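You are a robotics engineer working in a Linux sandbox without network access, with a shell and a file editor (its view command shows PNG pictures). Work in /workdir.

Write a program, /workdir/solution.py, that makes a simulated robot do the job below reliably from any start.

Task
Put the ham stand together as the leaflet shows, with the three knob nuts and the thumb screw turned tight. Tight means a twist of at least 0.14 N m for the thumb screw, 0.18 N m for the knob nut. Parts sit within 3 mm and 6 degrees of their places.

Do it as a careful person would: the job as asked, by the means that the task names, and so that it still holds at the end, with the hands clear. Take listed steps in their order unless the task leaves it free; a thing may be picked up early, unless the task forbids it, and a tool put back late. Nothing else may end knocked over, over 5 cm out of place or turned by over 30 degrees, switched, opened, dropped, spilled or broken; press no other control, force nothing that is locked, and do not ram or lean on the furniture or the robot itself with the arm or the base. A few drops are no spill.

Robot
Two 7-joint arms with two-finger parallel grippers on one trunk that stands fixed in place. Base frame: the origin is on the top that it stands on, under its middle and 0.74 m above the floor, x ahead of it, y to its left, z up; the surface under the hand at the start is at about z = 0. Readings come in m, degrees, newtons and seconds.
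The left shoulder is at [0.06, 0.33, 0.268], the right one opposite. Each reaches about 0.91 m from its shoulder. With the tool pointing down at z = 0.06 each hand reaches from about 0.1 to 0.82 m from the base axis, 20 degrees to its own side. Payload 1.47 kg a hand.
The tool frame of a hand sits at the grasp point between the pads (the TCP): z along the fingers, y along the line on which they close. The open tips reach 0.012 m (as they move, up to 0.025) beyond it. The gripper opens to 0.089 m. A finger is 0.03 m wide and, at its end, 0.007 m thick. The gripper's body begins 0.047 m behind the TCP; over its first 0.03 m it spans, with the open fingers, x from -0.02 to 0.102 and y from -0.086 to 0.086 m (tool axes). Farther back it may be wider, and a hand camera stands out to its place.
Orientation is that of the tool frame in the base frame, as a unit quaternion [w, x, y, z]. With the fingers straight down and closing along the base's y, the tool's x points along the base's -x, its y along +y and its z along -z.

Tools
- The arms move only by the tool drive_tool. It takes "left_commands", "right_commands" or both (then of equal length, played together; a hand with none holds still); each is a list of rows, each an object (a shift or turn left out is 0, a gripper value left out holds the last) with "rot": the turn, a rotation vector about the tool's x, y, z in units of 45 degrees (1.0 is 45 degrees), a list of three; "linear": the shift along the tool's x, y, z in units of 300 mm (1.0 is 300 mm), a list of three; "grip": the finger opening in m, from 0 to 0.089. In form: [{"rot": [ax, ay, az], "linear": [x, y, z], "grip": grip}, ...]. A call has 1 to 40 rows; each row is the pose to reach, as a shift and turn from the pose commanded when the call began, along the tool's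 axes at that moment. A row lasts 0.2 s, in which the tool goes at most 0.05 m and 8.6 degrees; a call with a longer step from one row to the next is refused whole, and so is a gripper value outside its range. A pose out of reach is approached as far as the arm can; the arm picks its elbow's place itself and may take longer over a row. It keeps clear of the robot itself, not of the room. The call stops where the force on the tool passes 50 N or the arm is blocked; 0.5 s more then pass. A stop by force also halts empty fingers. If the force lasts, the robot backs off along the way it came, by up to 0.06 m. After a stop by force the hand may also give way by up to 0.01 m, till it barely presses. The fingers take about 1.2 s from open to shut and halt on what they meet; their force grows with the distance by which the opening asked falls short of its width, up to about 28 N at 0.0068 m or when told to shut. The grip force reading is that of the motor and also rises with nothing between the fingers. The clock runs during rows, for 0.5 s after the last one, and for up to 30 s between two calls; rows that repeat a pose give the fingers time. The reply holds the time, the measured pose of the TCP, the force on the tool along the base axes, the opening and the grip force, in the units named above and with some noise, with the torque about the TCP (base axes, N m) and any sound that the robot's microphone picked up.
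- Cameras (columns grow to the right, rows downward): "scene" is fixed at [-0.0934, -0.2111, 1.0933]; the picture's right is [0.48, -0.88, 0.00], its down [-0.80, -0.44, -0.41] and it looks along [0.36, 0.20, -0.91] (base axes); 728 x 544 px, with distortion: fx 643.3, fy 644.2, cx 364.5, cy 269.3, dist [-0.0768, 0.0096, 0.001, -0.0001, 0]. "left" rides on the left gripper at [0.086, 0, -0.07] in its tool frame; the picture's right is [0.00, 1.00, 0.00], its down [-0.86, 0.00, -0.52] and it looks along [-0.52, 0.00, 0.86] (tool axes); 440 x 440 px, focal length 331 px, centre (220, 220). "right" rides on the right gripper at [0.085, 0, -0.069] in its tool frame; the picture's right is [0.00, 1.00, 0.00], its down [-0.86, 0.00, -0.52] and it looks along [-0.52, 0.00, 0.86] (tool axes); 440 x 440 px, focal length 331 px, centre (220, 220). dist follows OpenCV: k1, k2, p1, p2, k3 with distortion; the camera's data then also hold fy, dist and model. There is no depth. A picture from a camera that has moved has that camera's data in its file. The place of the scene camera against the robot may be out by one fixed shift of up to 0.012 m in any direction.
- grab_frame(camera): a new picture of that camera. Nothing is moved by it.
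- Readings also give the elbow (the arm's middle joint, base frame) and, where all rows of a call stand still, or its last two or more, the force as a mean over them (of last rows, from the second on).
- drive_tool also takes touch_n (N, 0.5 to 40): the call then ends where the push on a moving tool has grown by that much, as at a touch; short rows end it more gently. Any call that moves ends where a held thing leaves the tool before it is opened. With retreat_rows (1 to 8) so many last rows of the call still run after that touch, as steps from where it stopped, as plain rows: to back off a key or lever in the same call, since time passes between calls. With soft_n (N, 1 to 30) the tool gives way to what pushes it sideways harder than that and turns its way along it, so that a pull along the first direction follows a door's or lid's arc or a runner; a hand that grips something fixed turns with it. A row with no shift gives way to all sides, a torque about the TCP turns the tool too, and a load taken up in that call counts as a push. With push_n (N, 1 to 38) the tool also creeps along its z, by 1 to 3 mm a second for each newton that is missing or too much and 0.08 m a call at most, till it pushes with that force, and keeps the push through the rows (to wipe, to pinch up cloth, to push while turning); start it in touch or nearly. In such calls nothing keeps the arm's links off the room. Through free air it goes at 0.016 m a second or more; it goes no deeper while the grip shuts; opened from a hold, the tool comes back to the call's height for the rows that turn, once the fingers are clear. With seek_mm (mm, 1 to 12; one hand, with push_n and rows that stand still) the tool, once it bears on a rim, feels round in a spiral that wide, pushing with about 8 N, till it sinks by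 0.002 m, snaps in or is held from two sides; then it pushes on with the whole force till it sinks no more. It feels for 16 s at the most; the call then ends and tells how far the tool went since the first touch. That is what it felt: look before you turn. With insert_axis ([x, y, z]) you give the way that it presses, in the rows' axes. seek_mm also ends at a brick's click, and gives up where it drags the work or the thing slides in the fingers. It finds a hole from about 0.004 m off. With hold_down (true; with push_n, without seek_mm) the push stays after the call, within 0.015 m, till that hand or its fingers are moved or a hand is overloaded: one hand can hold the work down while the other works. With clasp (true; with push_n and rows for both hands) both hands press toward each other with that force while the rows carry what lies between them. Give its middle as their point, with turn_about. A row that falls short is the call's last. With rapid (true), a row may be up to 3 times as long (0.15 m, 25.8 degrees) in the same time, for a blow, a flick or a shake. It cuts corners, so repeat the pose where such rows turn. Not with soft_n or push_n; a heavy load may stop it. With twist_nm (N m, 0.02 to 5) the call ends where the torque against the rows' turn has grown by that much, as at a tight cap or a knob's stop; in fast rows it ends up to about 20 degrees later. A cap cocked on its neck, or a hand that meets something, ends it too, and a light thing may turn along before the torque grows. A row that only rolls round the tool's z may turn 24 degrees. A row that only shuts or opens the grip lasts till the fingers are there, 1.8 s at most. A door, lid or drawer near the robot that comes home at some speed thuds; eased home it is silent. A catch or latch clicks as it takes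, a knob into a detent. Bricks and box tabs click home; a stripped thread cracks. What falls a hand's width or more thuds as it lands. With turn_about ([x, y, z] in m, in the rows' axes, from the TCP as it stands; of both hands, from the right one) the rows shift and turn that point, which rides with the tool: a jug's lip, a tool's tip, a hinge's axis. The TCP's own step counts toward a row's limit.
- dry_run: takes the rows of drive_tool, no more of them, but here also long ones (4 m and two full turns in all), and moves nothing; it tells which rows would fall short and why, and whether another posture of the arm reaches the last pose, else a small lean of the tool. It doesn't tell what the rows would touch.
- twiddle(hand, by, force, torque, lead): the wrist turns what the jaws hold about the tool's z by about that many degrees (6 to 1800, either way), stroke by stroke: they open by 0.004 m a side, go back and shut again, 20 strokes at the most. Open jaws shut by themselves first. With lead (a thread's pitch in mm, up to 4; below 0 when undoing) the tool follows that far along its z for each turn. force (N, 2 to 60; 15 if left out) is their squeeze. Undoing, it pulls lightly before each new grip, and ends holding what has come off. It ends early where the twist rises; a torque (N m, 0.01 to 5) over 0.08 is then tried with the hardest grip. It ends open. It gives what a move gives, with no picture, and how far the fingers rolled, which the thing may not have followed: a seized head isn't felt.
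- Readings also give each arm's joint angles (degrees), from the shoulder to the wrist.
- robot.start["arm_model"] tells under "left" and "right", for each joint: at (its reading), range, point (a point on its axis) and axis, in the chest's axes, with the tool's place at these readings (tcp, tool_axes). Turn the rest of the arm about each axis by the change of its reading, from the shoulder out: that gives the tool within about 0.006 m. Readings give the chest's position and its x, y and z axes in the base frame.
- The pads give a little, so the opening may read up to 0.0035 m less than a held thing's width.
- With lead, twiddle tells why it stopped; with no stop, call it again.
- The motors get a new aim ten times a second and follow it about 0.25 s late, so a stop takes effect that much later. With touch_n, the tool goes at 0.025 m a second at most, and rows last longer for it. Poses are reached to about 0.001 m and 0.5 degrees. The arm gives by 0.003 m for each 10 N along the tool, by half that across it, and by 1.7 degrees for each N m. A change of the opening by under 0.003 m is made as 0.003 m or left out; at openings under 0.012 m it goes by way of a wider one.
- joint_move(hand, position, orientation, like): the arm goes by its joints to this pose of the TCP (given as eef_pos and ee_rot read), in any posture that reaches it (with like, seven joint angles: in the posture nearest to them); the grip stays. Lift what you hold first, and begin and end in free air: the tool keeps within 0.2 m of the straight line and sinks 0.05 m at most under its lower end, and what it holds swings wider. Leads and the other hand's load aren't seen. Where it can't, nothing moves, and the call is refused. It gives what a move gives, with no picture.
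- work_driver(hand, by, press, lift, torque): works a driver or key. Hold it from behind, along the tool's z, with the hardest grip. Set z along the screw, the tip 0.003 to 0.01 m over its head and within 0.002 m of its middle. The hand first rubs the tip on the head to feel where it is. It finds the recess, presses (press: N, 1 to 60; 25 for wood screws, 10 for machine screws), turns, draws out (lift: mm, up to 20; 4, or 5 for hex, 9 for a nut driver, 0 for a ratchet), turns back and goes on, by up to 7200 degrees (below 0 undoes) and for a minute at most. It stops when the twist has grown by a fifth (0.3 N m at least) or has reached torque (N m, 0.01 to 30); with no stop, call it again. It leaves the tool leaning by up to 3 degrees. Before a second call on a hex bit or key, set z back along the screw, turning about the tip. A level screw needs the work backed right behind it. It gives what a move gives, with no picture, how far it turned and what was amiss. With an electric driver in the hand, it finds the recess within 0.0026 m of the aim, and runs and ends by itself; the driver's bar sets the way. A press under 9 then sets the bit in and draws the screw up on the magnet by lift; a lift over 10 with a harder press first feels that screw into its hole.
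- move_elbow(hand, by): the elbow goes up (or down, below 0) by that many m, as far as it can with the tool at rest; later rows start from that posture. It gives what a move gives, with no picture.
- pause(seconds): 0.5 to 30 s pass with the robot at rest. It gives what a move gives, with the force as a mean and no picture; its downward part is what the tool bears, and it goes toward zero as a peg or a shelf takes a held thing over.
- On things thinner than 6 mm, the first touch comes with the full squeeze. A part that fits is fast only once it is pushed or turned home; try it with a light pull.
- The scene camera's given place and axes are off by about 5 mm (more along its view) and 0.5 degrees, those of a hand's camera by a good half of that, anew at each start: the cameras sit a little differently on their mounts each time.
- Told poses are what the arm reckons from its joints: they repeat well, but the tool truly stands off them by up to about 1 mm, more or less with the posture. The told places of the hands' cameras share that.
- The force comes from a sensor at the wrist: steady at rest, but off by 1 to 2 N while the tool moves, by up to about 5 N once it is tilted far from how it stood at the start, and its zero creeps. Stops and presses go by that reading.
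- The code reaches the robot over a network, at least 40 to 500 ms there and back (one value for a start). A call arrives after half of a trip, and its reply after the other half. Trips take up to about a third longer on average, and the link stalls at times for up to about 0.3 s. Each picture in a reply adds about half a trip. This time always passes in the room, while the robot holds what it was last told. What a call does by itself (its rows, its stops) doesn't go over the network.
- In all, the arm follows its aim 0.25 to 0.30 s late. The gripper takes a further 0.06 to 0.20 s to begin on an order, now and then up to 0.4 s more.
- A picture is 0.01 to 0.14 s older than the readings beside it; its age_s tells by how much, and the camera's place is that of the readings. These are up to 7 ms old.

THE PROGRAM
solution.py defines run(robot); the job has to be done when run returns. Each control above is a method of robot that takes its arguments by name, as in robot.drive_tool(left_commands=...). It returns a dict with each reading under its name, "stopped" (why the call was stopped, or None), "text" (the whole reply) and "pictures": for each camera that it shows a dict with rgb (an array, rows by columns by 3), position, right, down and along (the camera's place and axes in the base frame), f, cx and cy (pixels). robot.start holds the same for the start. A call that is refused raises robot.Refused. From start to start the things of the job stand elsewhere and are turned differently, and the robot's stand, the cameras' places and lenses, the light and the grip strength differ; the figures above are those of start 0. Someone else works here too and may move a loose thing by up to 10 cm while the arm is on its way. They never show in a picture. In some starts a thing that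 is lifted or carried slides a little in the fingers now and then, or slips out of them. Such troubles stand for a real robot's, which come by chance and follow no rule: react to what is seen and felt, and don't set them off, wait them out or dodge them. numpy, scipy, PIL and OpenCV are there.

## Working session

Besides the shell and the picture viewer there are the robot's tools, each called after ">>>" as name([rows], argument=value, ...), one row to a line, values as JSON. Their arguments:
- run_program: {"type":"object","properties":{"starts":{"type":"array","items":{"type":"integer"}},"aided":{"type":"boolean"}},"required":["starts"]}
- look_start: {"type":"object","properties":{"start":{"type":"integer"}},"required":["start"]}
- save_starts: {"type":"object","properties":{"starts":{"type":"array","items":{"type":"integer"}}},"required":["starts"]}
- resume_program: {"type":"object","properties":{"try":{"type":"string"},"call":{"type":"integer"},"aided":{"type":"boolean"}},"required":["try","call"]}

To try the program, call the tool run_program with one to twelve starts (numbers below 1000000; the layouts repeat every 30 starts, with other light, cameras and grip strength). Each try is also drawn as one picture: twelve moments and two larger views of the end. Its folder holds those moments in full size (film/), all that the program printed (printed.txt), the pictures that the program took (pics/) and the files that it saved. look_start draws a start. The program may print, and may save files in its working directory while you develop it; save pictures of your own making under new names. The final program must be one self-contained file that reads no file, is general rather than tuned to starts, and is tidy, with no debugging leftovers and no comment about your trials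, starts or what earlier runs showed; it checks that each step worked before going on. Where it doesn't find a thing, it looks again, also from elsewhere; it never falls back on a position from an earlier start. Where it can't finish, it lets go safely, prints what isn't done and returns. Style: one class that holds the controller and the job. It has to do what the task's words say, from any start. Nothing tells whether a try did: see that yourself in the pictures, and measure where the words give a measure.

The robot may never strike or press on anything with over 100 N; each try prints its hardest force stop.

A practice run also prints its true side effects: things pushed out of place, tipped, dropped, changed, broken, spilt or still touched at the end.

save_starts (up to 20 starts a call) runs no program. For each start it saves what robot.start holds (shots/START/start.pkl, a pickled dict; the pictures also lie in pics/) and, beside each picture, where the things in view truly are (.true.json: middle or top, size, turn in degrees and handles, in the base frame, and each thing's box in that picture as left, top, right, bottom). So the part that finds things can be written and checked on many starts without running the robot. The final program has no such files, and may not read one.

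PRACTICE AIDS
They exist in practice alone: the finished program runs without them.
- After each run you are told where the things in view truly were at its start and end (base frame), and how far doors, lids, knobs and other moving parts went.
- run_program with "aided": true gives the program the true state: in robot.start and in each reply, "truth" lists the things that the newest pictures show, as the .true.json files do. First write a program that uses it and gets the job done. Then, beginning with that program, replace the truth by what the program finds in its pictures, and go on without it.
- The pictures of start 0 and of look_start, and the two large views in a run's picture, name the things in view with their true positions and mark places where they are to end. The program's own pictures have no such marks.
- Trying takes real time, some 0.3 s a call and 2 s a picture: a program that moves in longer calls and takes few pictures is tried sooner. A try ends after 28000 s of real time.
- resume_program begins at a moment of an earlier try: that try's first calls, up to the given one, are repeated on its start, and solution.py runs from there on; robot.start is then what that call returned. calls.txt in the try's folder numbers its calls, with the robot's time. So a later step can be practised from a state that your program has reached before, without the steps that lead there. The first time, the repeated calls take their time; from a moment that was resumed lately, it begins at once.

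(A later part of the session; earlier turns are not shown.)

```bash
cd /workdir; cat src/a_geometry.py src/b_shapes.py src/d_arms.py
```

```text
"""Puts the ham stand together as its leaflet shows.

The hand cameras find each part by its outline and its edges. A part is picked with a grip that
also fits at its place (by way of the table if there is none), set in by touch and checked by eye.
Poses are 4 x 4 matrices in the base frame, in metres; shapes are written in millimetres.
"""
import functools
import itertools
import math
from types import SimpleNamespace as Record

import cv2
import numpy as np
from scipy import fft
from scipy.spatial import ConvexHull
from scipy.spatial.transform import Rotation

MM = 0.001
HANDS = ("left", "right")
EYE = np.eye(4)


# ------------------------------------------------------------------------------------------ poses

def shift(x=0.0, y=0.0, z=0.0):
    pose = np.eye(4)
    pose[:3, 3] = x, y, z
    return pose


def turn(x=0.0, y=0.0, z=0.0):
    """The pose of a rotation vector in degrees."""
    pose = np.eye(4)
    pose[:3, :3] = cv2.Rodrigues(np.radians([x, y, z]))[0]
    return pose


def frame(axes, origin):
    """The pose with these three axes, made exactly square."""
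    left, _, right = np.linalg.svd(np.transpose(axes))
    pose = shift(*origin)
    pose[:3, :3] = left @ right
    return pose


def inverse(pose):
    return np.linalg.inv(pose)


def moved(pose, points):
    return points @ pose[:3, :3].T + pose[:3, 3]


def rotation_vector(pose):
    """A pose's rotation vector in degrees."""
    return Rotation.from_matrix(pose[:3, :3]).as_rotvec(degrees=True)


def apart(one, other):
    """The distance and the angle between two poses."""
    step = inverse(one) @ other
    return np.linalg.norm(step[:3, 3]), np.linalg.norm(rotation_vector(step))


def heading(pose):
    return math.degrees(math.atan2(pose[1, 0], pose[0, 0]))


def swung(pose, point, degrees):
    """The pose turned about the upright line through a point."""
    return shift(*point) @ turn(z=degrees) @ shift(*-point) @ pose


def between(one, other, count):
    """Poses that lead in a straight line to the other pose, without the first."""
    step = inverse(one) @ other
    spin = rotation_vector(step)
    return [one @ shift(*step[:3, 3] * k / count) @ turn(*spin * k / count) for k in range(1, count + 1)]


def unit(vectors):
    return vectors / np.maximum(np.linalg.norm(vectors, axis=-1, keepdims=True), 1e-12)


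# ----------------------------------------------------------------------------------------- shapes

def oblong(width, length, x=0.0, y=0.0):
    return np.array([[-1, -1], [1, -1], [1, 1], [-1, 1]]) * (width / 2, length / 2) + (x, y)


def circle(diameter, x=0.0, y=0.0, sides=12, lobe=0.0):
    angle = np.arange(sides) * 2 * np.pi / sides
    radius = diameter / 2 - lobe * np.cos(6 * angle)
    return np.c_[x + radius * np.cos(angle), y + radius * np.sin(angle)]


def level(outline, z):
    return np.c_[outline, np.full(len(outline), z)] * MM


def prism(outline, low, high, top=None, place=EYE, seen=True, plain=True):
    """A convex solid between two level outlines.

    seen tells whether its edges show as modelled, plain whether it has the thing's main colour.
    """
    below = moved(place, level(outline, low))
    above = moved(place, level(outline if top is None else top, high))
    sides = unit(np.cross(np.roll(below, -1, 0) - below, above - below))
    up = place[:3, 2]
    normals = np.vstack([sides, -up, up])
    planes = np.c_[normals, -(normals * np.vstack([below, below[0], above[0]])).sum(1)]
    edges = []
    for k in range(len(below) if seen else 0):
        edges += [(below[k - 1], below[k], sides[k - 1], -up), (above[k - 1], above[k], sides[k - 1], up),
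                  (below[k], above[k], sides[k - 1], sides[k])]
    rings = [np.array([below[k - 1], below[k], above[k], above[k - 1]]) for k in range(len(below))] + [below, above]
    faces = [(ring, normal, plain) for ring, normal in zip(rings, [*np.roll(sides, 1, 0), -up, up])]
    return Record(corners=np.vstack([below, above]), planes=planes, edges=edges, faces=faces)


def mark(outline, z, facing=1):
    """The edges of a figure on a level face, such as the mouth of a hole."""
    points, normal = level(outline, z), np.array([0.0, 0.0, facing])
    return [(points[k - 1], points[k], normal, normal) for k in range(len(points))]


def holes(places, low, high):
    rims = [circle(diameter, x, y) for diameter, x, y in places]
    return [edge for rim in rims for edge in mark(rim, high) + mark(rim, low, -1)]


def depth_outside(planes, points):
    """How far each point lies outside each convex solid (below 0: inside)."""
    flat = planes.reshape(-1, 4)
    return (points @ flat[:, :3].T + flat[:, 3]).reshape(len(points), *planes.shape[:2]).max(2)


def shape(colour, solids, marks=(), rests=((0, 0, -1),), turns=1, spacing=5.0):
    """A thing made of convex solids.

    rests are the directions that can point down when it lies loose; turns is how often it looks
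    alike in one turn about its z. Its edges are kept as samples: point, direction, the normals of
    the two faces, the length stood for, and whether the edge shows only as a contour.
    """
    most = max(len(solid.planes) for solid in solids)
    planes = np.array([np.resize(solid.planes, (most, 4)) for solid in solids])
    samples = []
    for start, end, one, other in [edge for solid in solids for edge in solid.edges] + list(marks):
        length = np.linalg.norm(end - start)
        count = max(1, round(length / (spacing * MM)))
        for along in (np.arange(count) + 0.5) / count:
            samples.append(np.r_[start + along * (end - start), unit(end - start), one, other,
                                 length / count, 0.8 < one @ other < 0.9999])
    samples = np.array(samples)
    for own, other in ((samples[:, 6:9], samples[:, 9:12]), (samples[:, 9:12], samples[:, 6:9])):
        inward = unit((own * other).sum(1, keepdims=True) * own - other)
        probes = samples[:, :3] + 0.2 * MM * own + 0.4 * MM * inward
        samples[depth_outside(planes, probes).min(1) < 0, 12] = 0
    samples = samples[samples[:, 12] > 0]
    corners = np.vstack([solid.corners for solid in solids])
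    middle = (corners.min(0) + corners.max(0)) / 2
    hull = ConvexHull(corners).equations
    lying = []
    for down in rests:
        face = hull[np.argmax(hull[:, :3] @ unit(np.array(down, float)))]
        across = unit(np.eye(3)[np.argmin(np.abs(face[:2]) + (0, 1e-3))])
        across = unit(across - face[:3] * (across @ face[:3]))
        pose = inverse(frame([across, np.cross(-face[:3], across), -face[:3]], middle))
        lying.append(shift(z=-moved(pose, corners)[:, 2].min()) @ pose)
    rings, normals, plain = zip(*[face for solid in solids for face in solid.faces])
    return Record(colour=colour, solids=[solid.corners for solid in solids], planes=planes, edges=samples,
                  corners=corners, middle=middle, radius=np.linalg.norm(corners - middle, axis=1).max(),
                  rings=np.vstack(rings), ends=np.cumsum([0] + [len(ring) for ring in rings]),
                  centres=np.array([ring.mean(0) for ring in rings]), normals=np.array(normals),
                  plain=np.array(plain), rests=lying, turns=turns)


def pin(diameter, length, plain=True):
    """A round pin whose lower end is tapered."""
    return [prism(circle(diameter - 2.5), 0, 2, circle(diameter), seen=False, plain=plain),
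            prism(circle(diameter), 2, length, plain=plain)]


ACROSS = frame([(0, 1, 0), (0, 0, 1), (1, 0, 0)], (0, 0, 0))  # outlines in y and z, drawn out along x


def hoop_shape():
    outer, inner = circle(78.2, 0, 69.5, 24), circle(70.0, 0, 69.5, 24)
    ring = [prism(np.array([outer[k - 1], outer[k], inner[k], inner[k - 1]]), -11, 11, place=ACROSS)
            for k in range(24)]
    return shape("black", ring + [prism(oblong(22, 26), 104.5, 114), prism(oblong(22, 26), 26, 34.5),
                                  prism(oblong(14, 14), 0, 26)],
                 mark(circle(8.2), 114), [(1, 0, 0)], turns=2)


def cradle_shape():
    wing = np.array([[14.6, 26], [49.6, 58], [46.9, 61], [13.1, 30]])
    base = np.array([[-14.6, 26], [14.6, 26], [13.1, 30], [-13.1, 30]])
    sheet = [prism(part, -22, 22, place=ACROSS) for part in (wing, base, wing[::-1] * (-1, 1))]
    return shape("mirror", sheet + [prism(circle(24), 19, 26)] + pin(12, 19),
                 rests=[(0, 0, -1), (0, 1, -0.8), (1, 0, 0), (0, 0, 1)], turns=2)


def dish_shape():
    outer, inner = oblong(55.6, 109.6), oblong(51, 105)
    walls = [prism(np.array([outer[k - 1], outer[k], inner[k], inner[k - 1]]), 2, 24) for k in range(4)]
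    return shape("mirror", walls + [prism(outer, 0, 2)], rests=[(0, 0, -1), (0, 0, 1), (0, 1, 0)], turns=2, spacing=7)


def knob(low, high):
    """A six-lobed head; only its round core hides what lies behind it."""
    head = prism(circle(29.4, sides=36, lobe=1.0), low, high)
    head.planes = prism(circle(27), low, high).planes
    return head


STUDS = ((-135, -60), (-135, 60), (40, 0))
LEAN = shift(y=-0.095) @ turn(x=-30)
SHAPES = {
    "board": shape("wood", [prism(oblong(380, 170), 0, 26)]
                   + [prism(circle(8, x, y, 6), 26, top, seen=False)
                      for (x, y), top in zip(STUDS + ((80, 0),), (43, 43, 58, 39))],
                   mark(oblong(58.3, 112.3, -45), 26), spacing=8),
    "leaflet": shape("grey", [prism(oblong(420, 4), 0, 303, place=LEAN),
                               prism(oblong(420, 190), 0, 1, seen=False)], spacing=15),
    "rack": shape("orange", [prism(oblong(170, 60), 0, 32)], turns=2, spacing=8),
    "tray": shape("orange", [prism(oblong(200, 60), 0, 24)], mark(circle(14, 35), 24) + mark(circle(10, -70), 24),
                  spacing=8),
    "column": shape("black", [prism(oblong(50, 156), 0, 5), prism(oblong(30, 30), 5, 85)],
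                    holes([(8.8, 0, -60), (8.8, 0, 60)], 0, 5) + mark(oblong(23, 23), 85),
                    [(0, 0, -1), (1, 0, 0.13), (0, 1, 0.8)], turns=2),
    "block": shape("brown", [prism(oblong(150, 50), 0, 20)], holes([(9, -50, 0), (9, -10, 0), (13, 45, 0)], 0, 20),
                   [(0, 0, -1), (0, 1, 0)]),
    "cradle": cradle_shape(),
    "arm": shape("mirror", [prism(oblong(22, 22), 0, 125)], mark(oblong(15, 15), 125) + mark(oblong(15, 15), 0, -1),
                 [(0, 0, -1), (1, 0, 0)], turns=4, spacing=4),
    "hoop": hoop_shape(),
    "dish": dish_shape(),
    "nut": shape("black", [knob(5, 19), prism(circle(17), 0, 5, plain=False)], holes([(8.2, 0, 0)], 0, 19),
                 [(0, 0, -1), (0, 0, 1), (0, 1, 0)], turns=6),
    "screw": shape("red", [knob(24, 38), prism(circle(16), 19, 24, plain=False)] + pin(8, 19, plain=False),
                   rests=[(0, 0, -1), (0, 1, -0.5), (0, 1, 0), (0, 0, 1)], turns=6),
    "pole": shape("black", [prism(circle(96), 0, 85), prism(oblong(175, 60, -23), 85, 120),
                            prism(circle(40, -15), 120, 900, circle(40, -230))], spacing=50),
    "mount": shape("grey", [prism(circle(132), 0, 15), prism(circle(100), 15, 150), prism(circle(125), 150, 330),
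                            prism(oblong(50, 60, -65), 15, 60)], spacing=50),
}


def finger_reach(width):
    """How far the fingertips stand beyond the TCP at this opening."""
    return math.sqrt(0.055 ** 2 - (width / 2 - 0.009) ** 2) - 0.0299


def knuckle(width):
    """Where the outer knuckle's elbow is, as the tool's y and z."""
    return np.interp(width, (0, 0.031, 0.089), (0.045, 0.056, 0.077)), np.interp(width, (0, 0.031, 0.089), (-0.04, -0.046, -0.069))


@functools.lru_cache(maxsize=64)
def finger_shape(width):
    """Both fingers in the tool frame, with the edges that the hand's own camera sees against the room."""
    inner, tip = width / 2 / MM, finger_reach(width) / MM
    outline = np.array([[(-14, -0.18, -33), (-14, -0.18, -6)], [(-10, -0.18, -1.75), (9, -0.18, -1.75)],
                        [(14.3, 2.8, -0.7), (14.3, 5.6, -0.7)], [(15, 7.65, -16), (15, 7.65, -4)]]) + (0, inner, tip)
    seen = unit(np.array([1.0, 0.0, -1.0]))
    solids = []
    for side in (EYE, turn(z=180)):
        solids += [prism(oblong(28, 7.6, 0, inner + 3.7), tip - 39, tip - 1.6, place=side, seen=False),
                   prism(oblong(30, 16, 0, inner + 9), tip - 48, tip - 5, oblong(18, 10, 0, inner + 6), side, seen=False),
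                   prism(oblong(30, 5.5, 0, inner + 4.9), tip - 39, tip - 0.7, place=side, seen=False),
                   prism(oblong(34, 50, 0, knuckle(width)[0] / MM - 15), tip - 72, tip - 41, oblong(32, 17, 0, inner + 10.5),
                         side, seen=False)]
    return shape("black", solids, [(*line * (MM, side * MM, MM), seen, seen) for line in outline for side in (1, -1)], spacing=1.5)
# --------------------------------------------------------------------------------- arms and grips

WIDEST = 0.089
DOWN = turn(y=180)


def arm_from(model, chest):
    axes, points = unit(np.array(model["axis"])), np.array(model["point"]) + chest
    twists = np.zeros((7, 4, 4))
    twists[:, :3, :3], twists[:, :3, 3] = np.cross(np.eye(3), axes[:, None]), np.cross(points, axes)
    return Record(at=np.array(model["at"]), limits=np.array(model["range"]), axes=axes, points=points, twists=twists,
                  home=frame(model["tool_axes"], np.array(model["tcp"]) + chest), shoulder=points[0],
                  span=np.linalg.norm(points[3] - points[1]) + np.linalg.norm(points[5] - points[3]))


def forward(arm, joints):
    """For rows of joint angles: the tool's poses, and a point on each joint's axis with its direction."""
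    angles = np.radians(joints - arm.at).T[..., None, None]
    steps = EYE + np.sin(angles) * arm.twists[:, None] + (1 - np.cos(angles)) * (arm.twists @ arm.twists)[:, None]
    chain = np.stack(list(itertools.accumulate(steps, np.matmul)), 1)
    return (chain[:, -1] @ arm.home, (chain[..., :3, :3] @ arm.points[..., None])[..., 0] + chain[..., :3, 3],
            (chain[..., :3, :3] @ arm.axes[..., None])[..., 0])


def postures(arm, poses):
    """Elbow-up joint angles for these tool poses, and how much strain each means (infinite: out of reach)."""
    wrists = poses[:, :3, 3] - 0.25 * poses[:, :3, 2] - arm.shoulder
    joints = np.tile([0.0, -20, 0, 100, 0, 80, 0], (len(poses), 1))
    joints[:, 0] = np.degrees(np.arctan2(wrists[:, 1], wrists[:, 0])) * arm.axes[0, 2]
    roll = inverse(forward(arm, joints)[0]) @ poses
    sense = arm.axes[6] @ arm.home[:3, 2]
    joints[:, 6] = sense * np.degrees(np.arctan2(roll[:, 1, 0] - roll[:, 0, 1], roll[:, 0, 0] + roll[:, 1, 1]))
    free = [0, 1, 3, 4, 5, 6]
    for _ in range(14):
        tools, points, axes = forward(arm, joints)
        error = np.hstack([poses[:, :3, 3] - tools[:, :3, 3], 0.15 * np.cross(tools[:, :3, :3], poses[:, :3, :3], axis=1).sum(2)])
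        slopes = np.dstack([np.cross(axes, tools[:, None, :3, 3] - points), 0.3 * axes])[:, free]
        step = np.linalg.solve(slopes @ slopes.transpose(0, 2, 1) + 1e-4 * np.eye(6), slopes @ error[..., None])[..., 0]
        joints[:, free] += np.degrees(step * np.minimum(1, 0.4 / (np.abs(step).max(1, keepdims=True) + 1e-9)))
    joints[:, 6] = (joints[:, 6] + 180) % 360 - 180
    slack = np.minimum(joints - arm.limits[:, 0], arm.limits[:, 1] - joints) - (15, 5, 0, 2, 15, 8, 15)
    stretch = arm.span - 0.006 - np.linalg.norm(points[:, 5] - arm.shoulder, axis=1)
    strain = np.exp(-np.abs(slack.min(1)) / 10) + np.exp(-np.abs(stretch) / 0.02) + (joints[:, 4] / 90) ** 2
    fine = (np.linalg.norm(error, axis=1) < 5e-4) & (slack.min(1) > 0) & (stretch > 0) & (joints[:, 5] > 10)
    return joints, np.where(fine, strain, np.inf)


@functools.lru_cache(maxsize=64)
def hand_balls(width, opening):
    """Balls (middle and radius, in the tool frame) that cover a hand which works between these two openings."""
    inner, tip = opening / 2 / MM, finger_reach(width) / MM
    elbow_y, elbow_z = np.array(knuckle(opening)) / MM
    side = [(x, inner + 3.8, tip - z, 3.8) for x in (-11.5, -4, 4, 11.5) for z in (3.8, 11)]
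    side += [(x, inner + 7, tip - z, 7) for x in (-9, 0, 9) for z in (18, 28, 38)]
    side += [(x, y, z, 11) for x in (-6, 6) for y, z in ((inner + 14, tip - 48), (inner + 21, tip - 60), (elbow_y, elbow_z))]
    side += [(0, (elbow_y + 35) / 2, (elbow_z - 90) / 2, 17), (0, 27, -71, 25), (0, 22, -100, 31), (0, 10, -132, 40)]
    middle = [(0, 0, -71, 25), (0, 0, -165, 50), (0, 0, -205, 50), (0, 0, -250, 52), (-42, 0, -91, 21), (-42, 0, -110, 21),
              (92, 0, -81, 21), (71, 0, -98, 11), (54, 0, -113, 11)]
    return np.vstack([side, np.array(side) * (1, -1, 1, 1), middle]) * MM


def clearance(arm, joints, balls, things):
    """For each posture, the least room between the arm, with these balls on its tool, and the things or the table."""
    tools, points, _ = forward(arm, joints)
    forearm = points[:, None, 3] + np.linspace(0, 1, 7)[:, None] * (points[:, 5] - points[:, 3])[:, None]
    centres = np.concatenate([balls[:, :3] @ tools[:, :3, :3].transpose(0, 2, 1) + tools[:, None, :3, 3], forearm], 1)
    radii = np.broadcast_to(np.r_[balls[:, 3], 0.07, 0.075, 0.075, 0.07, 0.06, 0.055, 0.055], centres.shape[:2])
    room = np.minimum(centres[..., 2] - radii + 0.004, 0.04)
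    for thing in things:
        local = moved(inverse(thing.pose), centres)
        low, high = thing.shape.corners.min(0), thing.shape.corners.max(0)
        boxed = np.linalg.norm(local - np.clip(local, low, high), axis=2) - radii
        near = boxed < room
        room[near] = np.minimum(room[near], np.maximum(boxed[near], depth_outside(thing.shape.planes, local[near]).min(1) - radii[near]))
    return room.min(1)


def hold(point, across, width, depth, dislike=0.0):
    """The grips that close across a point of a part, from every side; the fingertips go past it by depth."""
    point, width, across = np.array(point) * MM, width * MM, unit(np.array(across, float))
    down = unit(across * across[2] - (0, 0, 1))
    middle = frame([np.cross(across, down), across, down], point)
    return [Record(pose=middle @ turn(y=pitch) @ turn(z=roll) @ shift(z=depth * MM - finger_reach(width)), point=point,
                   width=width, dislike=dislike) for pitch in range(0, 360, 15) for roll in (0, 180)]


def knob_holds(height):
    return [grip for across in circle(2, sides=24)[:12] for depth, dislike in ((5, 0.0), (0, 0.5))
            for grip in hold((0, 0, height), (*across, 0), 31, depth, dislike)]


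X, Y = (1, 0, 0), (0, 1, 0)
GRIPS = {
    "column": hold((0, 0, 70), X, 30, 13) + hold((0, 0, 70), Y, 30, 13) + hold((0, 0, 70), Y, 30, 4, 0.5),
    "block": [grip for x in (-25, 0, 35) for depth in (6, 0) for grip in hold((x, 0, 11), Y, 50, depth, 0.5 * (depth == 0) + abs(x + 25) / 200)],
    "cradle": hold((0, 0, 28), X, 44, 6) + hold((0, 0, 28), X, 44, 0, 0.5)
    + [grip for x in (-13, 13) for side in (-1, 1) for grip in hold((x, side * 44.5, 56.2), (0, -side * 0.675, 0.738), 4, 9, 1.5)],
    "arm": [grip for across in (X, Y) for depth in (14, 3) for grip in hold((0, 0, 111), across, 22, depth, 0.5 * (depth < 14))],
    "hoop": hold((0, 0, 108), X, 22, 10) + hold((0, 0, 69.5), Y, 78, 4, 1.0),
    "dish": hold((0, 0, 18), X, 55.6, 6) + [grip for side in (-1, 1) for grip in hold((side * 26.7, 0, 18), X, 2.3, 6, 0.3)
                                            + hold((0, side * 53.7, 18), Y, 2.3, 6, 0.6)],
    "nut": knob_holds(12),
    "screw": knob_holds(31),
}


def opening_for(width):
    return min(width + 0.016, WIDEST)


@functools.lru_cache(maxsize=None)
def grips_of(kind):
    """The grips of a kind that the open hand can slide onto."""
    def free(grip):
        balls = np.vstack([hand_balls(grip.width, opening_for(grip.width)) - (0, 0, back, 0) for back in (0, 0.015, 0.03, 0.05)])
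        return (depth_outside(SHAPES[kind].planes, moved(grip.pose, balls[:, :3])).min(1) > balls[:, 3] + MM).all()
    return [grip for grip in GRIPS[kind] if free(grip)]


def squared_up(grip, tool):
    """The grip that results when the fingers close on a part from this tool pose, given in the part's frame."""
    across = grip.pose[:3, 1]
    pose = shift(*grip.point) @ turn(*np.degrees(np.cross(tool[:3, 1], across))) @ shift(*-grip.point) @ tool
    return Record(**{**vars(grip), "pose": shift(*across * (across @ (grip.point - pose[:3, 3]))) @ pose})


def longest_run(costs, most):
    """The start and length of the longest stretch of finite costs round a circle, and the cheapest of those."""
    twice = np.r_[costs, costs]
    for length in range(most, 0, -1):
        sums = [twice[start:start + length].mean() for start in range(len(costs))]
        if np.isfinite(min(sums)):
            return int(np.argmin(sums)), length
    return 0, 0


def lean(poses):
    """How far these tool poses are from pointing straight down, in degrees."""
    return np.degrees(np.arccos(np.clip(-poses[..., 2, 2], -1, 1)))


def line(start, end, stride=0.045, swing=8.0):
    """Rows that lead straight from one pose to another."""
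    distance, angle = apart(start, end)
    return between(start, end, max(1, math.ceil(distance / stride), math.ceil(angle / swing)))


def sweep(arm, start, end):
    """Rows that lead from one posture to another by the joints."""
    fine = forward(arm, np.linspace(start, end, 21))[0]
    longest = max(max(distance / 0.044, angle / 7.8) for distance, angle in map(apart, fine, fine[1:]))
    return list(forward(arm, np.linspace(start, end, math.ceil(20 * longest + 1e-6) + 1)[1:])[0])
```

```bash
cd /workdir; cat src/c_vision.py; cat dev/data.py dev/fake.py dev/base.py
```

```text
# ----------------------------------------------------------------------------------------- seeing

# Log red / green, log blue / green and a range of log brightness, all against the table's green.
PALETTE = (("green", 0.0, 0.0, -0.9, 0.5), ("black", 0.19, 0.24, -4.0, -0.45), ("black", 0.08, 0.08, -4.0, -1.15),
           ("grey", 0.21, 0.21, -0.25, 2.0), ("wood", 0.43, -0.09, 0.05, 1.0), ("orange", 0.51, -0.1, -1.5, -0.15),
           ("brown", 0.51, 0.03, -1.5, -0.35), ("red", 0.85, 0.2, -1.5, 0.5))
ALIKE = {"mirror": {"grey": 1.0}, "grey": {"grey": 1.0, "wood": 0.6, "orange": 0.6, "brown": 0.6, "black": 0.6},
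         "wood": {"wood": 1.0, "orange": 0.6}, "orange": {"orange": 1.0, "wood": 0.7, "brown": 0.7},
         "brown": {"brown": 1.0, "orange": 0.8}, "black": {"black": 1.0}, "red": {"red": 1.0}}
FAINT = 4.0  # the step in brightness that counts as half an edge
CELL = 0.004  # of the map of the table
CORNER = np.array([-0.2, -1.0])
CELLS = (275, 500)


def spread(x, y, z, about_x, about_y, about_z):
    """How unsure a pose is, from millimetres and degrees."""
    return np.r_[np.array([x, y, z]) * MM, np.radians([about_x, about_y, about_z])]


def log_light(rgb):
    return np.log(cv2.GaussianBlur(rgb.astype(np.float32), (0, 0), 0.8) + 5)


def table_light(views):
    """The log colour of the table, which is the greenest fifth of these views."""
    light = np.vstack([log_light(view.rgb).reshape(-1, 3)[::7] for view in views])
    green = light @ (-1, 2, -1)
    return np.median(light[green > np.percentile(green, 80)], 0)


def colour_shares(view):
    """For each colour of the palette, how likely each pixel has it."""
    light = log_light(view.rgb) - view.camera.table
    red, blue, bright = np.minimum(light[..., 0] - light[..., 1], 0.85), light[..., 2] - light[..., 1], light.mean(2)
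    misfits = np.array([((red - a) ** 2 + (blue - b) ** 2) / 0.06 ** 2 + (bright - np.clip(bright, low, high)) ** 2 / 0.1 ** 2
                        for _, a, b, low, high in PALETTE])
    odds = np.exp((misfits.min(0) - misfits) / 2)
    shares = {}
    for (colour, *_), share in zip(PALETTE, odds / odds.sum(0)):
        shares[colour] = shares.get(colour, 0) + share
    return shares


def eye_pose(view):
    return view.told @ view.camera.error


def projected(view, points):
    """The pixels of these points, and their depths."""
    seen = moved(inverse(eye_pose(view)), points)
    return seen[..., :2] / np.maximum(seen[..., 2:], 0.01) * view.focal + view.centre, seen[..., 2]


def flattened(view, picture, corner, cell, size, height):
    """A picture of this view laid onto the level plane at a height; columns run along x, rows along y."""
    plane = inverse(eye_pose(view)) @ [[cell, 0, corner[0]], [0, cell, corner[1]], [0, 0, height], [0, 0, 1]]
    lens = np.array([[view.focal, 0, view.centre[0]], [0, view.focal, view.centre[1]], [0, 0, 1]])
    flat = cv2.warpPerspective(picture, lens @ plane[:3], size, flags=cv2.INTER_LINEAR | cv2.WARP_INVERSE_MAP)
    flat[plane[2, 0] * np.arange(size[0]) + plane[2, 1] * np.arange(size[1])[:, None] + plane[2, 2] < 0.01] = 0
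    return flat


def silhouette(view, things, margin):
    """The pixels that these things cover."""
    mask = np.zeros(view.rgb.shape[:2], np.uint8)
    for thing in things:
        for corners in thing.shape.solids:
            pixels, depth = projected(view, moved(thing.pose, corners))
            if depth.min() > 0:
                cv2.fillConvexPoly(mask, cv2.convexHull(np.round(pixels).astype(np.int32)), 1)
    return cv2.dilate(mask, np.ones((2 * margin + 1,) * 2)) > 0


def table_map(views):
    """Which cells of the map show the bare table in these views."""
    green = sum(flattened(view, colour_shares(view)["green"], CORNER, CELL, CELLS, 0.0) > 0.7 for view in views)
    return cv2.morphologyEx((green > 0).astype(np.uint8), cv2.MORPH_OPEN, np.ones((7, 7)))


def table_outline(bare):
    """The convex outline of the table, from the large patches of its map."""
    _, labels, stats, _ = cv2.connectedComponentsWithStats(bare)
    large = 1 + np.flatnonzero(stats[1:, cv2.CC_STAT_AREA] > 0.1 * stats[1:, cv2.CC_STAT_AREA].max())
    return cv2.convexHull(cv2.findNonZero(np.isin(labels, large).astype(np.uint8)))[:, 0] * CELL + CORNER


def evidence(view, colour, known, outline):
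    """For each pixel: what it says for a thing of this colour, what it says just beside one, and whether it counts."""
    eye = eye_pose(view)
    rows, columns = np.indices(view.rgb.shape[:2])
    rays = np.dstack([columns - view.centre[0], rows - view.centre[1], np.full(rows.shape, view.focal)]) @ eye[:3, :3].T
    ground = (eye[:2, 3] + rays[..., :2] * eye[2, 3] / np.maximum(-rays[..., 2:], 1e-3) - CORNER) / CELL
    table = cv2.fillConvexPoly(np.zeros(CELLS[::-1], np.uint8), np.round((outline - CORNER) / CELL).astype(np.int32), 1)
    counts = cv2.remap(table, ground.astype(np.float32), None, cv2.INTER_NEAREST) > 0
    bearers = [thing for thing in known if thing.kind in ("board", "rack", "tray")]
    counts &= ~silhouette(view, [thing for thing in known if thing.kind not in ("board", "rack", "tray")] + view.riders, 2)
    own = sum(share * view.colours[name] for name, share in ALIKE[colour].items())
    bare = view.colours["green"]
    for thing in bearers:
        wooden = silhouette(view, [thing], 2) * sum(view.colours[name] for name in ("wood", "orange", "brown"))
        if colour == "brown" and thing.kind == "board":
            wooden = wooden * (1 - view.colours["brown"])
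        own, bare = own * (1 - wooden), np.maximum(bare, wooden)
    near = cv2.dilate(own, np.ones((3, 3)))
    return (np.dstack([1.3 * near - 0.7 * bare * (1 - near) - 0.3, -own, np.ones(own.shape)]) * counts[..., None]).astype(np.float32)


def likely_spots(model, views, clues, count):
    """The spots of the table where the views agree best on the colour of this thing."""
    maps = sum(flattened(view, clue, CORNER, CELL, CELLS, min(model.middle[2], 0.02)) for view, clue in zip(views, clues))
    own = cv2.GaussianBlur(-maps[..., 1] / np.maximum(maps[..., 2], 1), (0, 0), 0.3 * model.radius / CELL)
    rows, columns = np.nonzero((own == cv2.dilate(own, np.ones((7, 7)))) & (own > 0.015))
    best = np.argsort(-own[rows, columns])[:count]
    return np.c_[columns[best], rows[best]] * CELL + CORNER


def painted(model, pose, eye, corner, cell, size, height):
    """The thing as the eye sees it against a level plane: 2 where its colour shows, 1 where another may."""
    points = moved(pose, model.rings) - eye
    flat = eye[:2] + points[:, :2] * (eye[2] - height) / np.maximum(-points[:, 2:], 0.01)
    pixels = np.round((flat - corner) / cell * 8).astype(np.int32)
    sights, normals = moved(pose, model.centres) - eye, model.normals @ pose[:3, :3].T
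    facing = (unit(sights) * normals).sum(1)
    plain = model.plain
    if model.colour == "mirror":
        plain = unit(sights)[:, 2] - 2 * facing * normals[:, 2] > -0.3
    picture = np.zeros((size, size), np.uint8)
    for face in np.argsort(-np.linalg.norm(sights, axis=1)):
        if facing[face] < 0:
            cv2.fillPoly(picture, [pixels[model.ends[face]:model.ends[face + 1]]], 1 + int(plain[face]), shift=3)
    return picture


def matched(model, poses, span, views, clues):
    """The one of these poses, shifted by up to span, whose picture agrees best with the views.

    area is how much of it the views show, share how far they bear that out (1 at best).
    """
    centre = moved(poses[0], model.middle)
    cell = max(1.3 * MM, model.radius / 22)
    half, play = round(1.35 * model.radius / cell) + 4, round(span / cell)
    corner, size = centre[:2] - half * cell, fft.next_fast_len(2 * (half + play) + 1, True)
    flats = np.array([flattened(view, clue, corner - play * cell, cell, (size, size), centre[2])
                      for view, clue in zip(views, clues)]).transpose(0, 3, 1, 2)
    used = np.argsort(-flats[:, 2].sum((1, 2)))[:3]
    eyes, spectra = [eye_pose(views[k])[:3, 3] for k in used], fft.rfft2(flats[used, :2])
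    best, most = Record(pose=poses[0], area=0.0, share=0.0), 0.0
    for pose in poses:
        pictures = [painted(model, pose, eye, corner, cell, 2 * half + 1, centre[2]) for eye in eyes]
        patterns = np.array([[picture == 2, (cv2.dilate(picture, np.ones((7, 7))) > 0) & (picture == 0)]
                             for picture in pictures], np.float32)
        gains = fft.irfft2((spectra * fft.rfft2(patterns, (size, size)).conj()).sum((0, 1)), (size, size))
        _, gain, _, (column, row) = cv2.minMaxLoc(gains[:2 * play + 1, :2 * play + 1])
        if gain > most:
            shown = flats[used, 2, row:row + 2 * half + 1, column:column + 2 * half + 1] * patterns[:, 0]
            area, most = max(shown.sum(), 0.6 * patterns[0, 0].sum(), 1), gain
            best = Record(pose=shift((column - play) * cell, (row - play) * cell) @ pose, area=area, share=gain / area)
    return best


def resting_matches(model, spot, floor, views, clues):
    """For each way that the thing can rest, the best match near a spot."""
    found = []
    for way, rest in enumerate(model.rests):
        yaws = np.arange(0, 360 / (model.turns if way == 0 else 1), 15)
        match = matched(model, [shift(*spot, floor) @ turn(z=yaw) @ rest for yaw in yaws],
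                        0.012 + 0.6 * model.radius, views, clues)
        if match.share > 0.1:
            middle = moved(match.pose, model.middle)
            found.append(matched(model, [swung(match.pose, middle, yaw) for yaw in range(-9, 10, 3)],
                                 0.004 + 0.15 * model.radius, views, clues))
            found[-1].usual = way == 0
    return found


def hidden(points, eye, things):
    """Which points have one of the things between them and the eye."""
    covered = np.zeros(len(points), bool)
    sights = unit(points - eye)
    for thing in things:
        offset = moved(thing.pose, thing.shape.middle) - eye
        near = np.flatnonzero(np.linalg.norm(np.cross(sights, offset), axis=1) < thing.shape.radius)
        planes = thing.shape.planes
        local = inverse(thing.pose)
        start = moved(local, points[near]) @ planes[..., :3].transpose(0, 2, 1) + planes[:, None, :, 3] + 0.3 * MM
        end = (planes[..., :3] @ moved(local, eye) + planes[..., 3] + 0.3 * MM)[:, None]
        crossing = start / np.where(start == end, 1e-12, start - end)
        enter = np.where(start > 0, np.where(end > 0, 2, crossing), 0).max(2)
        leave = np.where(end > 0, crossing, 1).min(2)
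        covered[near] |= (enter < leave).any(0)
    return covered


def edge_samples(view, thing, others, reach):
    """The thing's edges that this view should show, each with the edges that lie across it in the picture."""
    eye = eye_pose(view)
    edges = thing.shape.edges
    sights = moved(inverse(thing.pose), eye[:3, 3]) - edges[:, :3]
    one, other = (sights * edges[:, 6:9]).sum(1) > 0, (sights * edges[:, 9:12]).sum(1) > 0
    points = moved(thing.pose, edges[:, :3])
    pixels, depth = projected(view, points)
    shown = np.where(edges[:, 13] > 0, one ^ other, one | other) & (depth > 0.02)
    shown &= ((pixels > 3) & (pixels < np.array(view.rgb.shape[1::-1]) - 4)).all(1)
    shown[shown] = ~hidden(points[shown], eye[:3, 3], [thing] + [other for other in others if other is not thing])
    if not shown.any():
        return None
    edges, points, pixels, depth, contour = edges[shown], points[shown], pixels[shown], depth[shown], (one ^ other)[shown]
    slopes = (view.focal * eye[:3, :2].T - (pixels - view.centre)[..., None] * eye[:3, 2]) / depth[:, None, None]
    along = (slopes @ (edges[:, 3:6] @ thing.pose[:3, :3].T)[..., None])[..., 0]
    across = unit(along)[:, ::-1] * (-1, 1)
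    offsets = np.arange(-reach - 1, reach + 1.1, 0.5)
    line = pixels[:, None] + offsets[:, None] * across[:, None]
    profile = sum(cv2.remap(view.smooth, (line + step * unit(along)[:, None]).astype(np.float32), None, cv2.INTER_CUBIC,
                            borderMode=cv2.BORDER_REPLICATE) for step in (-1.5, 0, 1.5)) / 3
    change = np.linalg.norm(profile[:, 2:] - profile[:, :-2], axis=2)
    before, peak, after = change[:, :-2], change[:, 1:-1], change[:, 2:]
    strength = np.where((peak > before) & (peak >= after), peak ** 2 / (peak ** 2 + FAINT ** 2), 0)
    places = offsets[2:-2] + 0.25 * np.clip((after - before) / np.maximum(2 * peak - before - after, 1e-6), -2, 2)
    best = np.argsort(-strength, axis=1)[:, :3 + reach // 3]
    return Record(points=points, slopes=(across[:, None] @ slopes)[:, 0], contour=contour,
                  lengths=np.linalg.norm(along, axis=1) * edges[:, 12],
                  places=np.take_along_axis(places, best, 1), strengths=np.take_along_axis(strength, best, 1))


def joined(samples):
    return Record(**{name: np.concatenate([vars(sample)[name] for sample in samples]) for name in vars(samples[0])})


def levers(samples, pivot):
    """How far each sample moves across its edge, in pixels, for a small shift and turn of this frame."""
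    return np.hstack([samples.slopes @ pivot[:3, :3], np.cross(samples.points - pivot[:3, 3], samples.slopes) @ pivot[:3, :3]])


def stepped(step):
    return shift(*step[:3]) @ turn(*np.degrees(step[3:]))


def best_step(samples, lever, unsure, step, starts, widths):
    """The step, out from these starts, that lays the samples best on the picture's edges without straying far."""
    weights = samples.lengths * np.where(samples.contour, 0.25, 0.15)
    every = np.arange(len(weights))
    limit = math.ceil(np.abs(samples.places).max() + 2 * widths[0])
    offsets = np.arange(-limit, limit + 0.1, 0.25)
    for width in widths:
        pulls = samples.strengths[:, None] * np.exp(-0.5 * ((offsets[:, None] - samples.places[:, None]) / width) ** 2)
        aims, pulls = np.take_along_axis(samples.places, pulls.argmax(2), 1), pulls.max(2) * weights[:, None]
        for repeat in range(4):
            cells = np.clip(np.round(((starts - step) @ lever.T + limit) * 4).astype(int), 0, len(offsets) - 1)
            merit = pulls[every, cells].sum(1) - 0.5 * ((starts / unsure) ** 2).sum(1)
            kept = np.argsort(-merit)[:40]
            starts, cells = starts[kept], cells[kept]
            if repeat < 3:
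                pulled = lever.T * (pulls[every, cells] / width ** 2)[:, None]
                starts = np.linalg.solve(pulled @ lever + np.diag(unsure ** -2),
                                         pulled @ (aims[every, cells] + lever @ step)[..., None])[..., 0]
    return starts[0]


def fitted(thing, views, others, unsure, pivot=None):
    """The thing's pose by its edges. unsure is along and about the pivot's axes: upright ones at its foot if none.

    support is the share of its edges that the pictures show there, length how many pixels of them are in view.
    """
    if pivot is None:
        pivot = shift(*moved(thing.pose, thing.shape.middle)[:2], moved(thing.pose, thing.shape.corners)[:, 2].min())
    trial = Record(shape=thing.shape, pose=thing.pose, support=0.0, length=0.0, gain=0.0)
< truncated lines 268-282 >
...here(samples.contour, 1.0, 0.6)
    trial.length = weights.sum()
    trial.gain = weights @ (samples.strengths * np.exp(-0.5 * samples.places ** 2)).max(1)
    trial.support = trial.gain / trial.length
    return trial


def calibrate(views, things):
    """Finds how a camera really sits on its hand, from its fingers and from things that several of its views show."""
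    camera, fingers = views[0].camera, views[0].riders[0]
    seen = fitted(fingers, views[:1], [], spread(3, 3, 3, 0.01, 0.01, 0.01), fingers.pose).pose
    camera.error = inverse(views[0].told) @ fingers.pose @ inverse(seen) @ eye_pose(views[0])
    things = [Record(shape=thing.shape, pose=thing.pose) for thing in things]
    unsure = np.concatenate([spread(3, 3, 3, 0.25, 0.25, 0.25)] + [spread(5, 5, 0.5, 0.1, 0.1, 2)] * len(things))
    done = np.zeros(len(unsure))
    for reach in (9, 5, 3):
        parts, rows = [], []
        for view in views:
            shown = [*things, view.riders[0]]
            for k, thing in enumerate(shown):
                samples = edge_samples(view, thing, shown, reach)
                if samples:
                    lever = np.zeros((len(samples.points), len(shown) + 1, 6))
                    lever[:, 0], lever[:, 1 + k] = -levers(samples, eye_pose(view)), levers(samples, thing.pose)
                    parts.append(samples)
                    rows.append(lever[:, :-1].reshape(len(lever), -1))
        total = best_step(joined(parts), np.vstack(rows), unsure, done, done[None], (reach / 2.5, reach / 4))
        steps, done = (total - done).reshape(-1, 6), total
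        camera.error = camera.error @ stepped(steps[0])
        for thing, step in zip(things, steps[1:]):
            thing.pose = thing.pose @ stepped(step)


def picture_pose(picture):
    return frame([picture["right"], picture["down"], picture["along"]], picture["position"])


def new_view(picture, camera, position, width):
    """A hand camera's picture, taken with the TCP at this position. Its riders are what goes along with the hand."""
    tool = picture_pose(picture) @ inverse(camera.mount)
    tool[:3, 3] = position
    smooth = cv2.GaussianBlur(np.sqrt(picture["rgb"].astype(np.float32) * 255), (0, 0), 0.6)
    return Record(rgb=picture["rgb"], smooth=smooth, colours=None, camera=camera, told=tool @ camera.mount,
                  focal=picture["f"], centre=np.array([picture["cx"], picture["cy"]]) - 0.5,
                  tool=tool, riders=[Record(shape=finger_shape(round(width, 4)), pose=tool)])


def floor_at(spot, known):
    """The height of what would bear a loose thing at this spot."""
    for thing in known:
        if thing.kind == "board" and depth_outside(thing.shape.planes, moved(inverse(thing.pose), np.array([[*spot, 0.01]]))).min() < 0:
            return 0.026
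    return 0.0


def searched(kind, views, known, outline):
    """The best match for a thing of this kind among what the known things leave unexplained, or None."""
    model = SHAPES[kind]
    for view in views:
        view.colours = view.colours or colour_shares(view)
    clues = [evidence(view, model.colour, known, outline) for view in views]
    spots = [resting_matches(model, spot, floor_at(spot, known), views, clues) for spot in likely_spots(model, views, clues, 4)]
    spots = sorted(filter(None, spots), key=lambda matches: -max(match.share for match in matches))
    found = []
    for matches in spots[:2]:
        fits = []
        for match, flip in itertools.product(matches, (0, 180) if kind in ("board", "block", "tray") else (0,)):
            guess = Record(shape=model, pose=swung(match.pose, moved(match.pose, model.middle), flip))
            loose = 2 + 30 * model.radius
            fit = fitted(guess, views, known, spread(loose, loose, 1.5, 0.5, 0.5, 4))
            fits.append(Record(**vars(fit), kind=kind, area=match.area, share=match.share, usual=match.usual))
        area, length = max(fit.area for fit in fits), max(fit.length for fit in fits) + 1e-9
        found.append(max(fits, key=lambda fit: fit.share * fit.area / area + 2 * (fit.support - 0.5) * fit.length / length
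                         + 0.2 * fit.usual))
    return max((fit for fit in found if fit.share + fit.support > 1.1), key=lambda fit: fit.share + fit.support, default=None)
import pickle,glob,json,sys,time,os
def src(*names):
    for n in names: exec(open(f'/workdir/src/{n}.py').read(),globals())
KIND={'ham stand board':'board','column':'column','square arm':'arm','hoop':'hoop','cradle block':'block','swivel cradle':'cradle','drip dish':'dish','knob nut':'nut','thumb screw':'screw','leaflet':'leaflet'}
SURVEYS=sorted(glob.glob('/workdir/runs/009_*')+[d for d in glob.glob('/workdir/runs/011_*') if not d.endswith('start0')]+glob.glob('/workdir/runs/012_*'),key=lambda d:int(d.split('start')[1])%30)
def survey(d):
    log=pickle.load(open(d+'/log.pkl','rb')); pics=[]; T={}
    for n,kw,o in log[:14]:
        for t in o.get('truth',[]): T[(t['name'],tuple(t['centre']))]=t
        if n=='grab_frame' and kw['camera']!='scene': pics.append((kw['camera'],o['pictures'][kw['camera']]))
    return log[0][2],pics,list(T.values())
def truepose(t):
    return shift(t['centre'][0],t['centre'][1],t['foot_top_z'][0])@turn(z=t['yaw'])
def quatpose(p,q): 
    T=shift(*p); T[:3,:3]=Rotation.from_quat(list(q[1:])+list(q[:1])).as_matrix(); return T
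def views_of(d,upto=14):
    log=pickle.load(open(d+'/log.pkl','rb')); st=log[0][2]; cams={h:Record(error=np.eye(4),table=None,mount=inverse(quatpose(st[h+'_eef_pos'],st[h+'_ee_rot']))@picture_pose(st['pictures'][h]) if h in st['pictures'] else None) for h in HANDS}
    for c in cams.values():
        if c.mount is None: c.mount=shift(.086,0,-.07)@turn(-24.39,-24.37,87.55)
    pass; V=[]; T={}
    for i,(n,kw,o) in enumerate(log[:upto]):
        if 'left_eef_pos' in o: last=o
        for t in o.get('truth',[]): T[(t['name'],tuple(t['centre']))]=t
        if n=='grab_frame' and kw['camera']!='scene':
            h=kw['camera']; v=new_view(o['pictures'][h],cams[h],last[h+'_eef_pos'],last[h+'_width']); v.hand=h; v.call=i; v.truth=o.get('truth'); V.append(v)
    for h in HANDS:
        if any(v.hand==h for v in V): cams[h].table=table_light([v for v in V if v.hand==h][:8])
    for v in V: v.colours=colour_shares(v)
    return V,cams,list(T.values())
def overlay(v,things,k=2,crop=None,gamma=True):
    im=v.rgb[:,:,::-1]; im=(np.sqrt(im/255.)*255).astype(np.uint8) if gamma else im.copy()
    im=cv2.resize(im,None,fx=k,fy=k,interpolation=cv2.INTER_CUBIC)
    for t in things:
        s=edge_samples(v,t,[o for o in things+v.riders if o is not t],3)
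        if s:
            for q in projected(v,s.points)[0]: cv2.circle(im,tuple(np.round(((q+.5)*k-.5)*16).astype(int)),14,(255,0,255),-1,cv2.LINE_AA,4)
    if crop is not None:
        c=np.clip(projected(v,crop[0])[0],crop[1]/2,440-crop[1]/2); a=((c-crop[1]/2)*k).astype(int); im=im[a[1]:a[1]+crop[1]*k,a[0]:a[0]+crop[1]*k]
    return im
def tile(ims,cols,out='/workdir/tmp/a.png'):
    ims=list(ims)+[ims[0]*0]*(-len(ims)%cols)
    cv2.imwrite(out,np.vstack([np.hstack(ims[i:i+cols]) for i in range(0,len(ims),cols)]))
# offline planning test: kinematic robot, perfect sight
exec(open('/workdir/dev/data.py').read()); src('a_geometry','b_shapes','c_vision','d_arms','e_job')
def layout(n):
    for d in SURVEYS:
        if int(d.split('start')[1])%30==n: return survey(d)[2]
    T={}
    for c in('scene','left','right'):
        j=json.load(open(f'/workdir/shots/{n}/pics/000_{c}.true.json')); j=j if isinstance(j,list) else j['things']
        for t in j: T[(t['name'],tuple(t['centre']))]=t
    return list(T.values())
class Fake(HamStand):
    def __init__(s,n):
        st=pickle.load(open(f'/workdir/shots/{n}/start.pkl','rb')); super().__init__(Record(start=dict(st),Refused=KeyError)); s.n=n; s.t=0; s.ev=[]
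        s.j=[i for i,d in enumerate(SURVEYS) if int(d.split('start')[1])%30==n][0]
    def put(s,h,P):
        x,y,z,w=Rotation.from_matrix(P[:3,:3]).as_quat(); s.state[h+'_eef_pos']=P[:3,3]; s.state[h+'_ee_rot']=[w,x,y,z]; s.state[h+'_joint angles']=postures(s.arms[h],P[None])[0][0]
    def call(s,c,**k):
        s.state['stopped']=None; h=s.hand; s.t+=0.8
        if c=='joint_move': s.put(k['hand'],quatpose(k['position'],k['orientation'])); s.t+=3
        if c=='drive_tool':
            base=s.tool(); last=base; rows=k[h+'_commands']; assert 1<=len(rows)<=40; Ps=[]
            for r in rows:
                P=base@shift(*np.array(r['linear'])*.3)@turn(*np.array(r['rot'])*45); d,a=apart(last,P); rv=rotation_vector(inverse(last)@P)
                assert d<=.05 and (a<=8.6 or (a<=24 and np.hypot(*rv[:2])<1)),(d,a); last=P; s.t+=.2; Ps.append(P)
                if 'grip' in r: s.state[h+'_width']=r['grip']+0.011*(r['grip']<s.state[h+'_width']-.005 and len(rows)==1); s.t+=.7*(d<1e-6)
            if 'touch_n' in k and s.held: last=shift(z=.003)@last
            q,st=postures(s.arms[h],np.array(Ps))
            if not np.isfinite(st).all(): s.ev.append('!IK')
            s.put(h,last)
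        if s.held: s.held.pose=s.tool()@inverse(s.held.grip.pose)
    def check_hold(s): pass
    def look(s): return Record(told=s.tool())
    def take_stock(s,views):
        K,_=pickle.load(open(f'/workdir/tmp/known{s.j}.pkl','rb')); s.outline=np.array([[-.1,-.9],[.75,-.9],[.75,.9],[-.1,.9]]); n=0
        for k,P in K[3:]:
            t=Record(kind=k,shape=SHAPES[k],pose=P,lost=False); n+=k=='nut'
            r=min(t.shape.rests,key=lambda r:abs(r[2,2]-P[2,2])) 
            if r[2,2]>.99: t.pose=shift(*P[:2,3],round(P[2,3]/.002)*.002*(k in('arm','hoop')or P[2,3]>.003))@turn(z=heading(P))
            if k=='board': s.shift_stand(t.pose)
            elif k in('leaflet','tray','rack'): s.fixtures.append(t)
            elif k!='nut' or n<4: s.loose.append(t)
        return True
    def sighted(s,t,*a,**k): return t.pose
    def sight_held(s,v): pass
    def pick(s,part,plan):
        s.ev.append(f"{part.kind[:3]}:{plan.hand[0]}{lean(part.pose@plan.grip.pose):.0f}"+(f"w{plan.grip.width*1000:.0f}" if part.kind in('dish','cradle') else '')); super().pick(part,plan)
    def set_in(s,step,way):
        s.ev[-1]+=f">{lean(s.seats(step)[way]@s.held.grip.pose):.0f}"; super().set_in(step,way)
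    def put_down(s,pose): s.ev[-1]+=f">table{math.degrees(math.acos(min(1,pose[2,2]))):.0f}"; super().put_down(pose); 
    def screw_down(s,step,part):
        hand,arc=s.arc(step,part); s.ev[-1]+=f"/{hand[0]}{7.5*(len(arc)-1):.0f}"; s.take_turn(hand); s.travel(shift(z=step.entry+.02)@arc[0],.043); part.pose=s.seat(step)
if __name__=='__main__':
    for n in eval(sys.argv[1]):
        if n in (9,17,19,21): continue
        t=time.time(); f=Fake(n); f.work(); print(n,f'{f.t:.0f}s cpu{time.time()-t:.0f}',' '.join(f.ev),flush=True)
import numpy as np, cv2, pickle, math, time
from scipy.spatial.transform import Rotation as Rot

def qR(q): return Rot.from_quat([q[1],q[2],q[3],q[0]]).as_matrix()
def Rq(R):
    q=Rot.from_matrix(R).as_quat(); return [float(q[3]),float(q[0]),float(q[1]),float(q[2])]
def Rz(a): return Rot.from_euler('z',a,degrees=True).as_matrix()
def Ry(a): return Rot.from_euler('y',a,degrees=True).as_matrix()
def Rx(a): return Rot.from_euler('x',a,degrees=True).as_matrix()
DOWN=np.diag([-1.,1,-1])
def wrap(a): return (a+180)%360-180
class Log:
    def __init__(s,r): s._r=r; s.start=r.start; s.Refused=r.Refused; s.log=[('start',{},s.strip(r.start))]
    def strip(s,o):
        o=dict(o); o['pictures']={c:dict(p) for c,p in o.get('pictures',{}).items()}; return o
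    def __getattr__(s,n):
        f=getattr(s._r,n)
        def g(**kw):
            t=time.time(); o=f(**kw); o['wall']=round(time.time()-t,1); s.log.append((n,kw,s.strip(o)))
            if n in('dry_run','grab_frame'): print('  ',len(s.log)-1,n,o['wall'])
            return o
        return g
    def save(s): pickle.dump(s.log,open('log.pkl','wb'))
class B:
    def __init__(s,robot):
        s.r=Log(robot); s.last=robot.start
        s.truth={}
        s.note(robot.start)
    def note(s,o):
        for t in o.get('truth',[]): s.truth[t['name'] if t['name']!='knob nut' else 'nut%.1f%.1f'%tuple(t['centre'][:2])]=t
    def pose(s,h): return np.array(s.last[h+'_eef_pos']),qR(s.last[h+'_ee_rot'])
    def q(s,h): return np.array(s.last[h+'_joint angles'])
    def rows(s,h,p,R,step=0.04,ang=7,grip=None,hold=1,long=False):
        p0,R0=s.pose(h)
        d=R0.T@(np.array(p)-p0); rv=Rot.from_matrix(R0.T@R).as_rotvec(degrees=True)
        n=int(max(1,math.ceil(np.linalg.norm(d)/step),math.ceil(np.linalg.norm(rv)/ang)))
        rows=[{'rot':(rv*k/n/45).tolist(),'linear':(d*k/n/0.3).tolist()} for k in range(1,n+1)]
        rows+=[dict(rows[-1]) for _ in range(hold)]
        if grip is not None:
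            for r in rows: r['grip']=grip
        return rows
    def move(s,h,p=None,R=None,step=0.04,ang=7,grip=None,hold=1,quiet=False,**kw):
        if R is None: R=s.pose(h)[1]
        if p is None: p=s.pose(h)[0]
        rows=s.rows(h,p,R,step,ang,grip,hold)
        s.last=s.r.drive_tool(**{h+'_commands':rows},**kw)
        s.report('move',h,p,R)
        return s.last
    def report(s,what,h,p=None,R=None):
        L=s.last; P,Q=s.pose(h)
        e=(P-p) if p is not None else np.zeros(3)
        a=np.degrees(Rot.from_matrix(Q.T@R).magnitude()) if R is not None else 0
        known=('stopped','text','time_s','truth','pictures','chest position','chest axes')
        extra={k:v for k,v in L.items() if k not in known and not k.startswith(('left_','right_')) and 'joints allow' not in k}
        print(len(s.r.log)-1,what,h,np.round(P,4),'err',np.round(e*1000,1),'%.1f'%a,L['stopped'],'q',L[h+'_joint angles'],'F',L[h+'_contact_force'],'T',L[h+'_torque'],'w',L[h+'_width'],L[h+'_gripper_force'],'t',L['time_s'],extra)
    def jmove(s,h,p,R,like=None):
        kw={} if like is None else {'like':[float(x) for x in like]}
        s.last=s.r.joint_move(hand=h,position=[float(x) for x in p],orientation=Rq(R),**kw)
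        s.report('jmove',h,p,R)
    def call(s,n,h,**kw):
        s.last=getattr(s.r,n)(hand=h,**kw); s.report(n,h)
    def grip(s,h,w):
        s.last=s.r.drive_tool(**{h+'_commands':[{'grip':w}]}); s.report('grip',h)
    def dry(s,h,p,R):
        return s.r.dry_run(**{h+'_commands':s.rows(h,p,R,hold=0)})['text']
    def snap(s,c):
        o=s.r.grab_frame(camera=c); s.note(o)
        return o
    def go(s,h,p,R):
        """drive if the dry run is fine, else joint move"""
        t=s.dry(h,p,R)
        if 'short' in t:
            print('dry',t)
            try: s.jmove(h,p,R)
            except s.r.Refused as e: print('refused',e); return False
        else: s.move(h,p,R)
        return True
def view(target,yaw,dist,pitch):
    R=Rz(yaw)@Ry(-(pitch-31.2))@DOWN
    al=R@np.array([-0.518,0,0.855])
    cam=np.array(target)-al*dist
    return cam-R@np.array([0.086,0,-0.07]),R
def run(robot):
    b=B(robot)
    try: main(b)
    finally: b.r.save()
```

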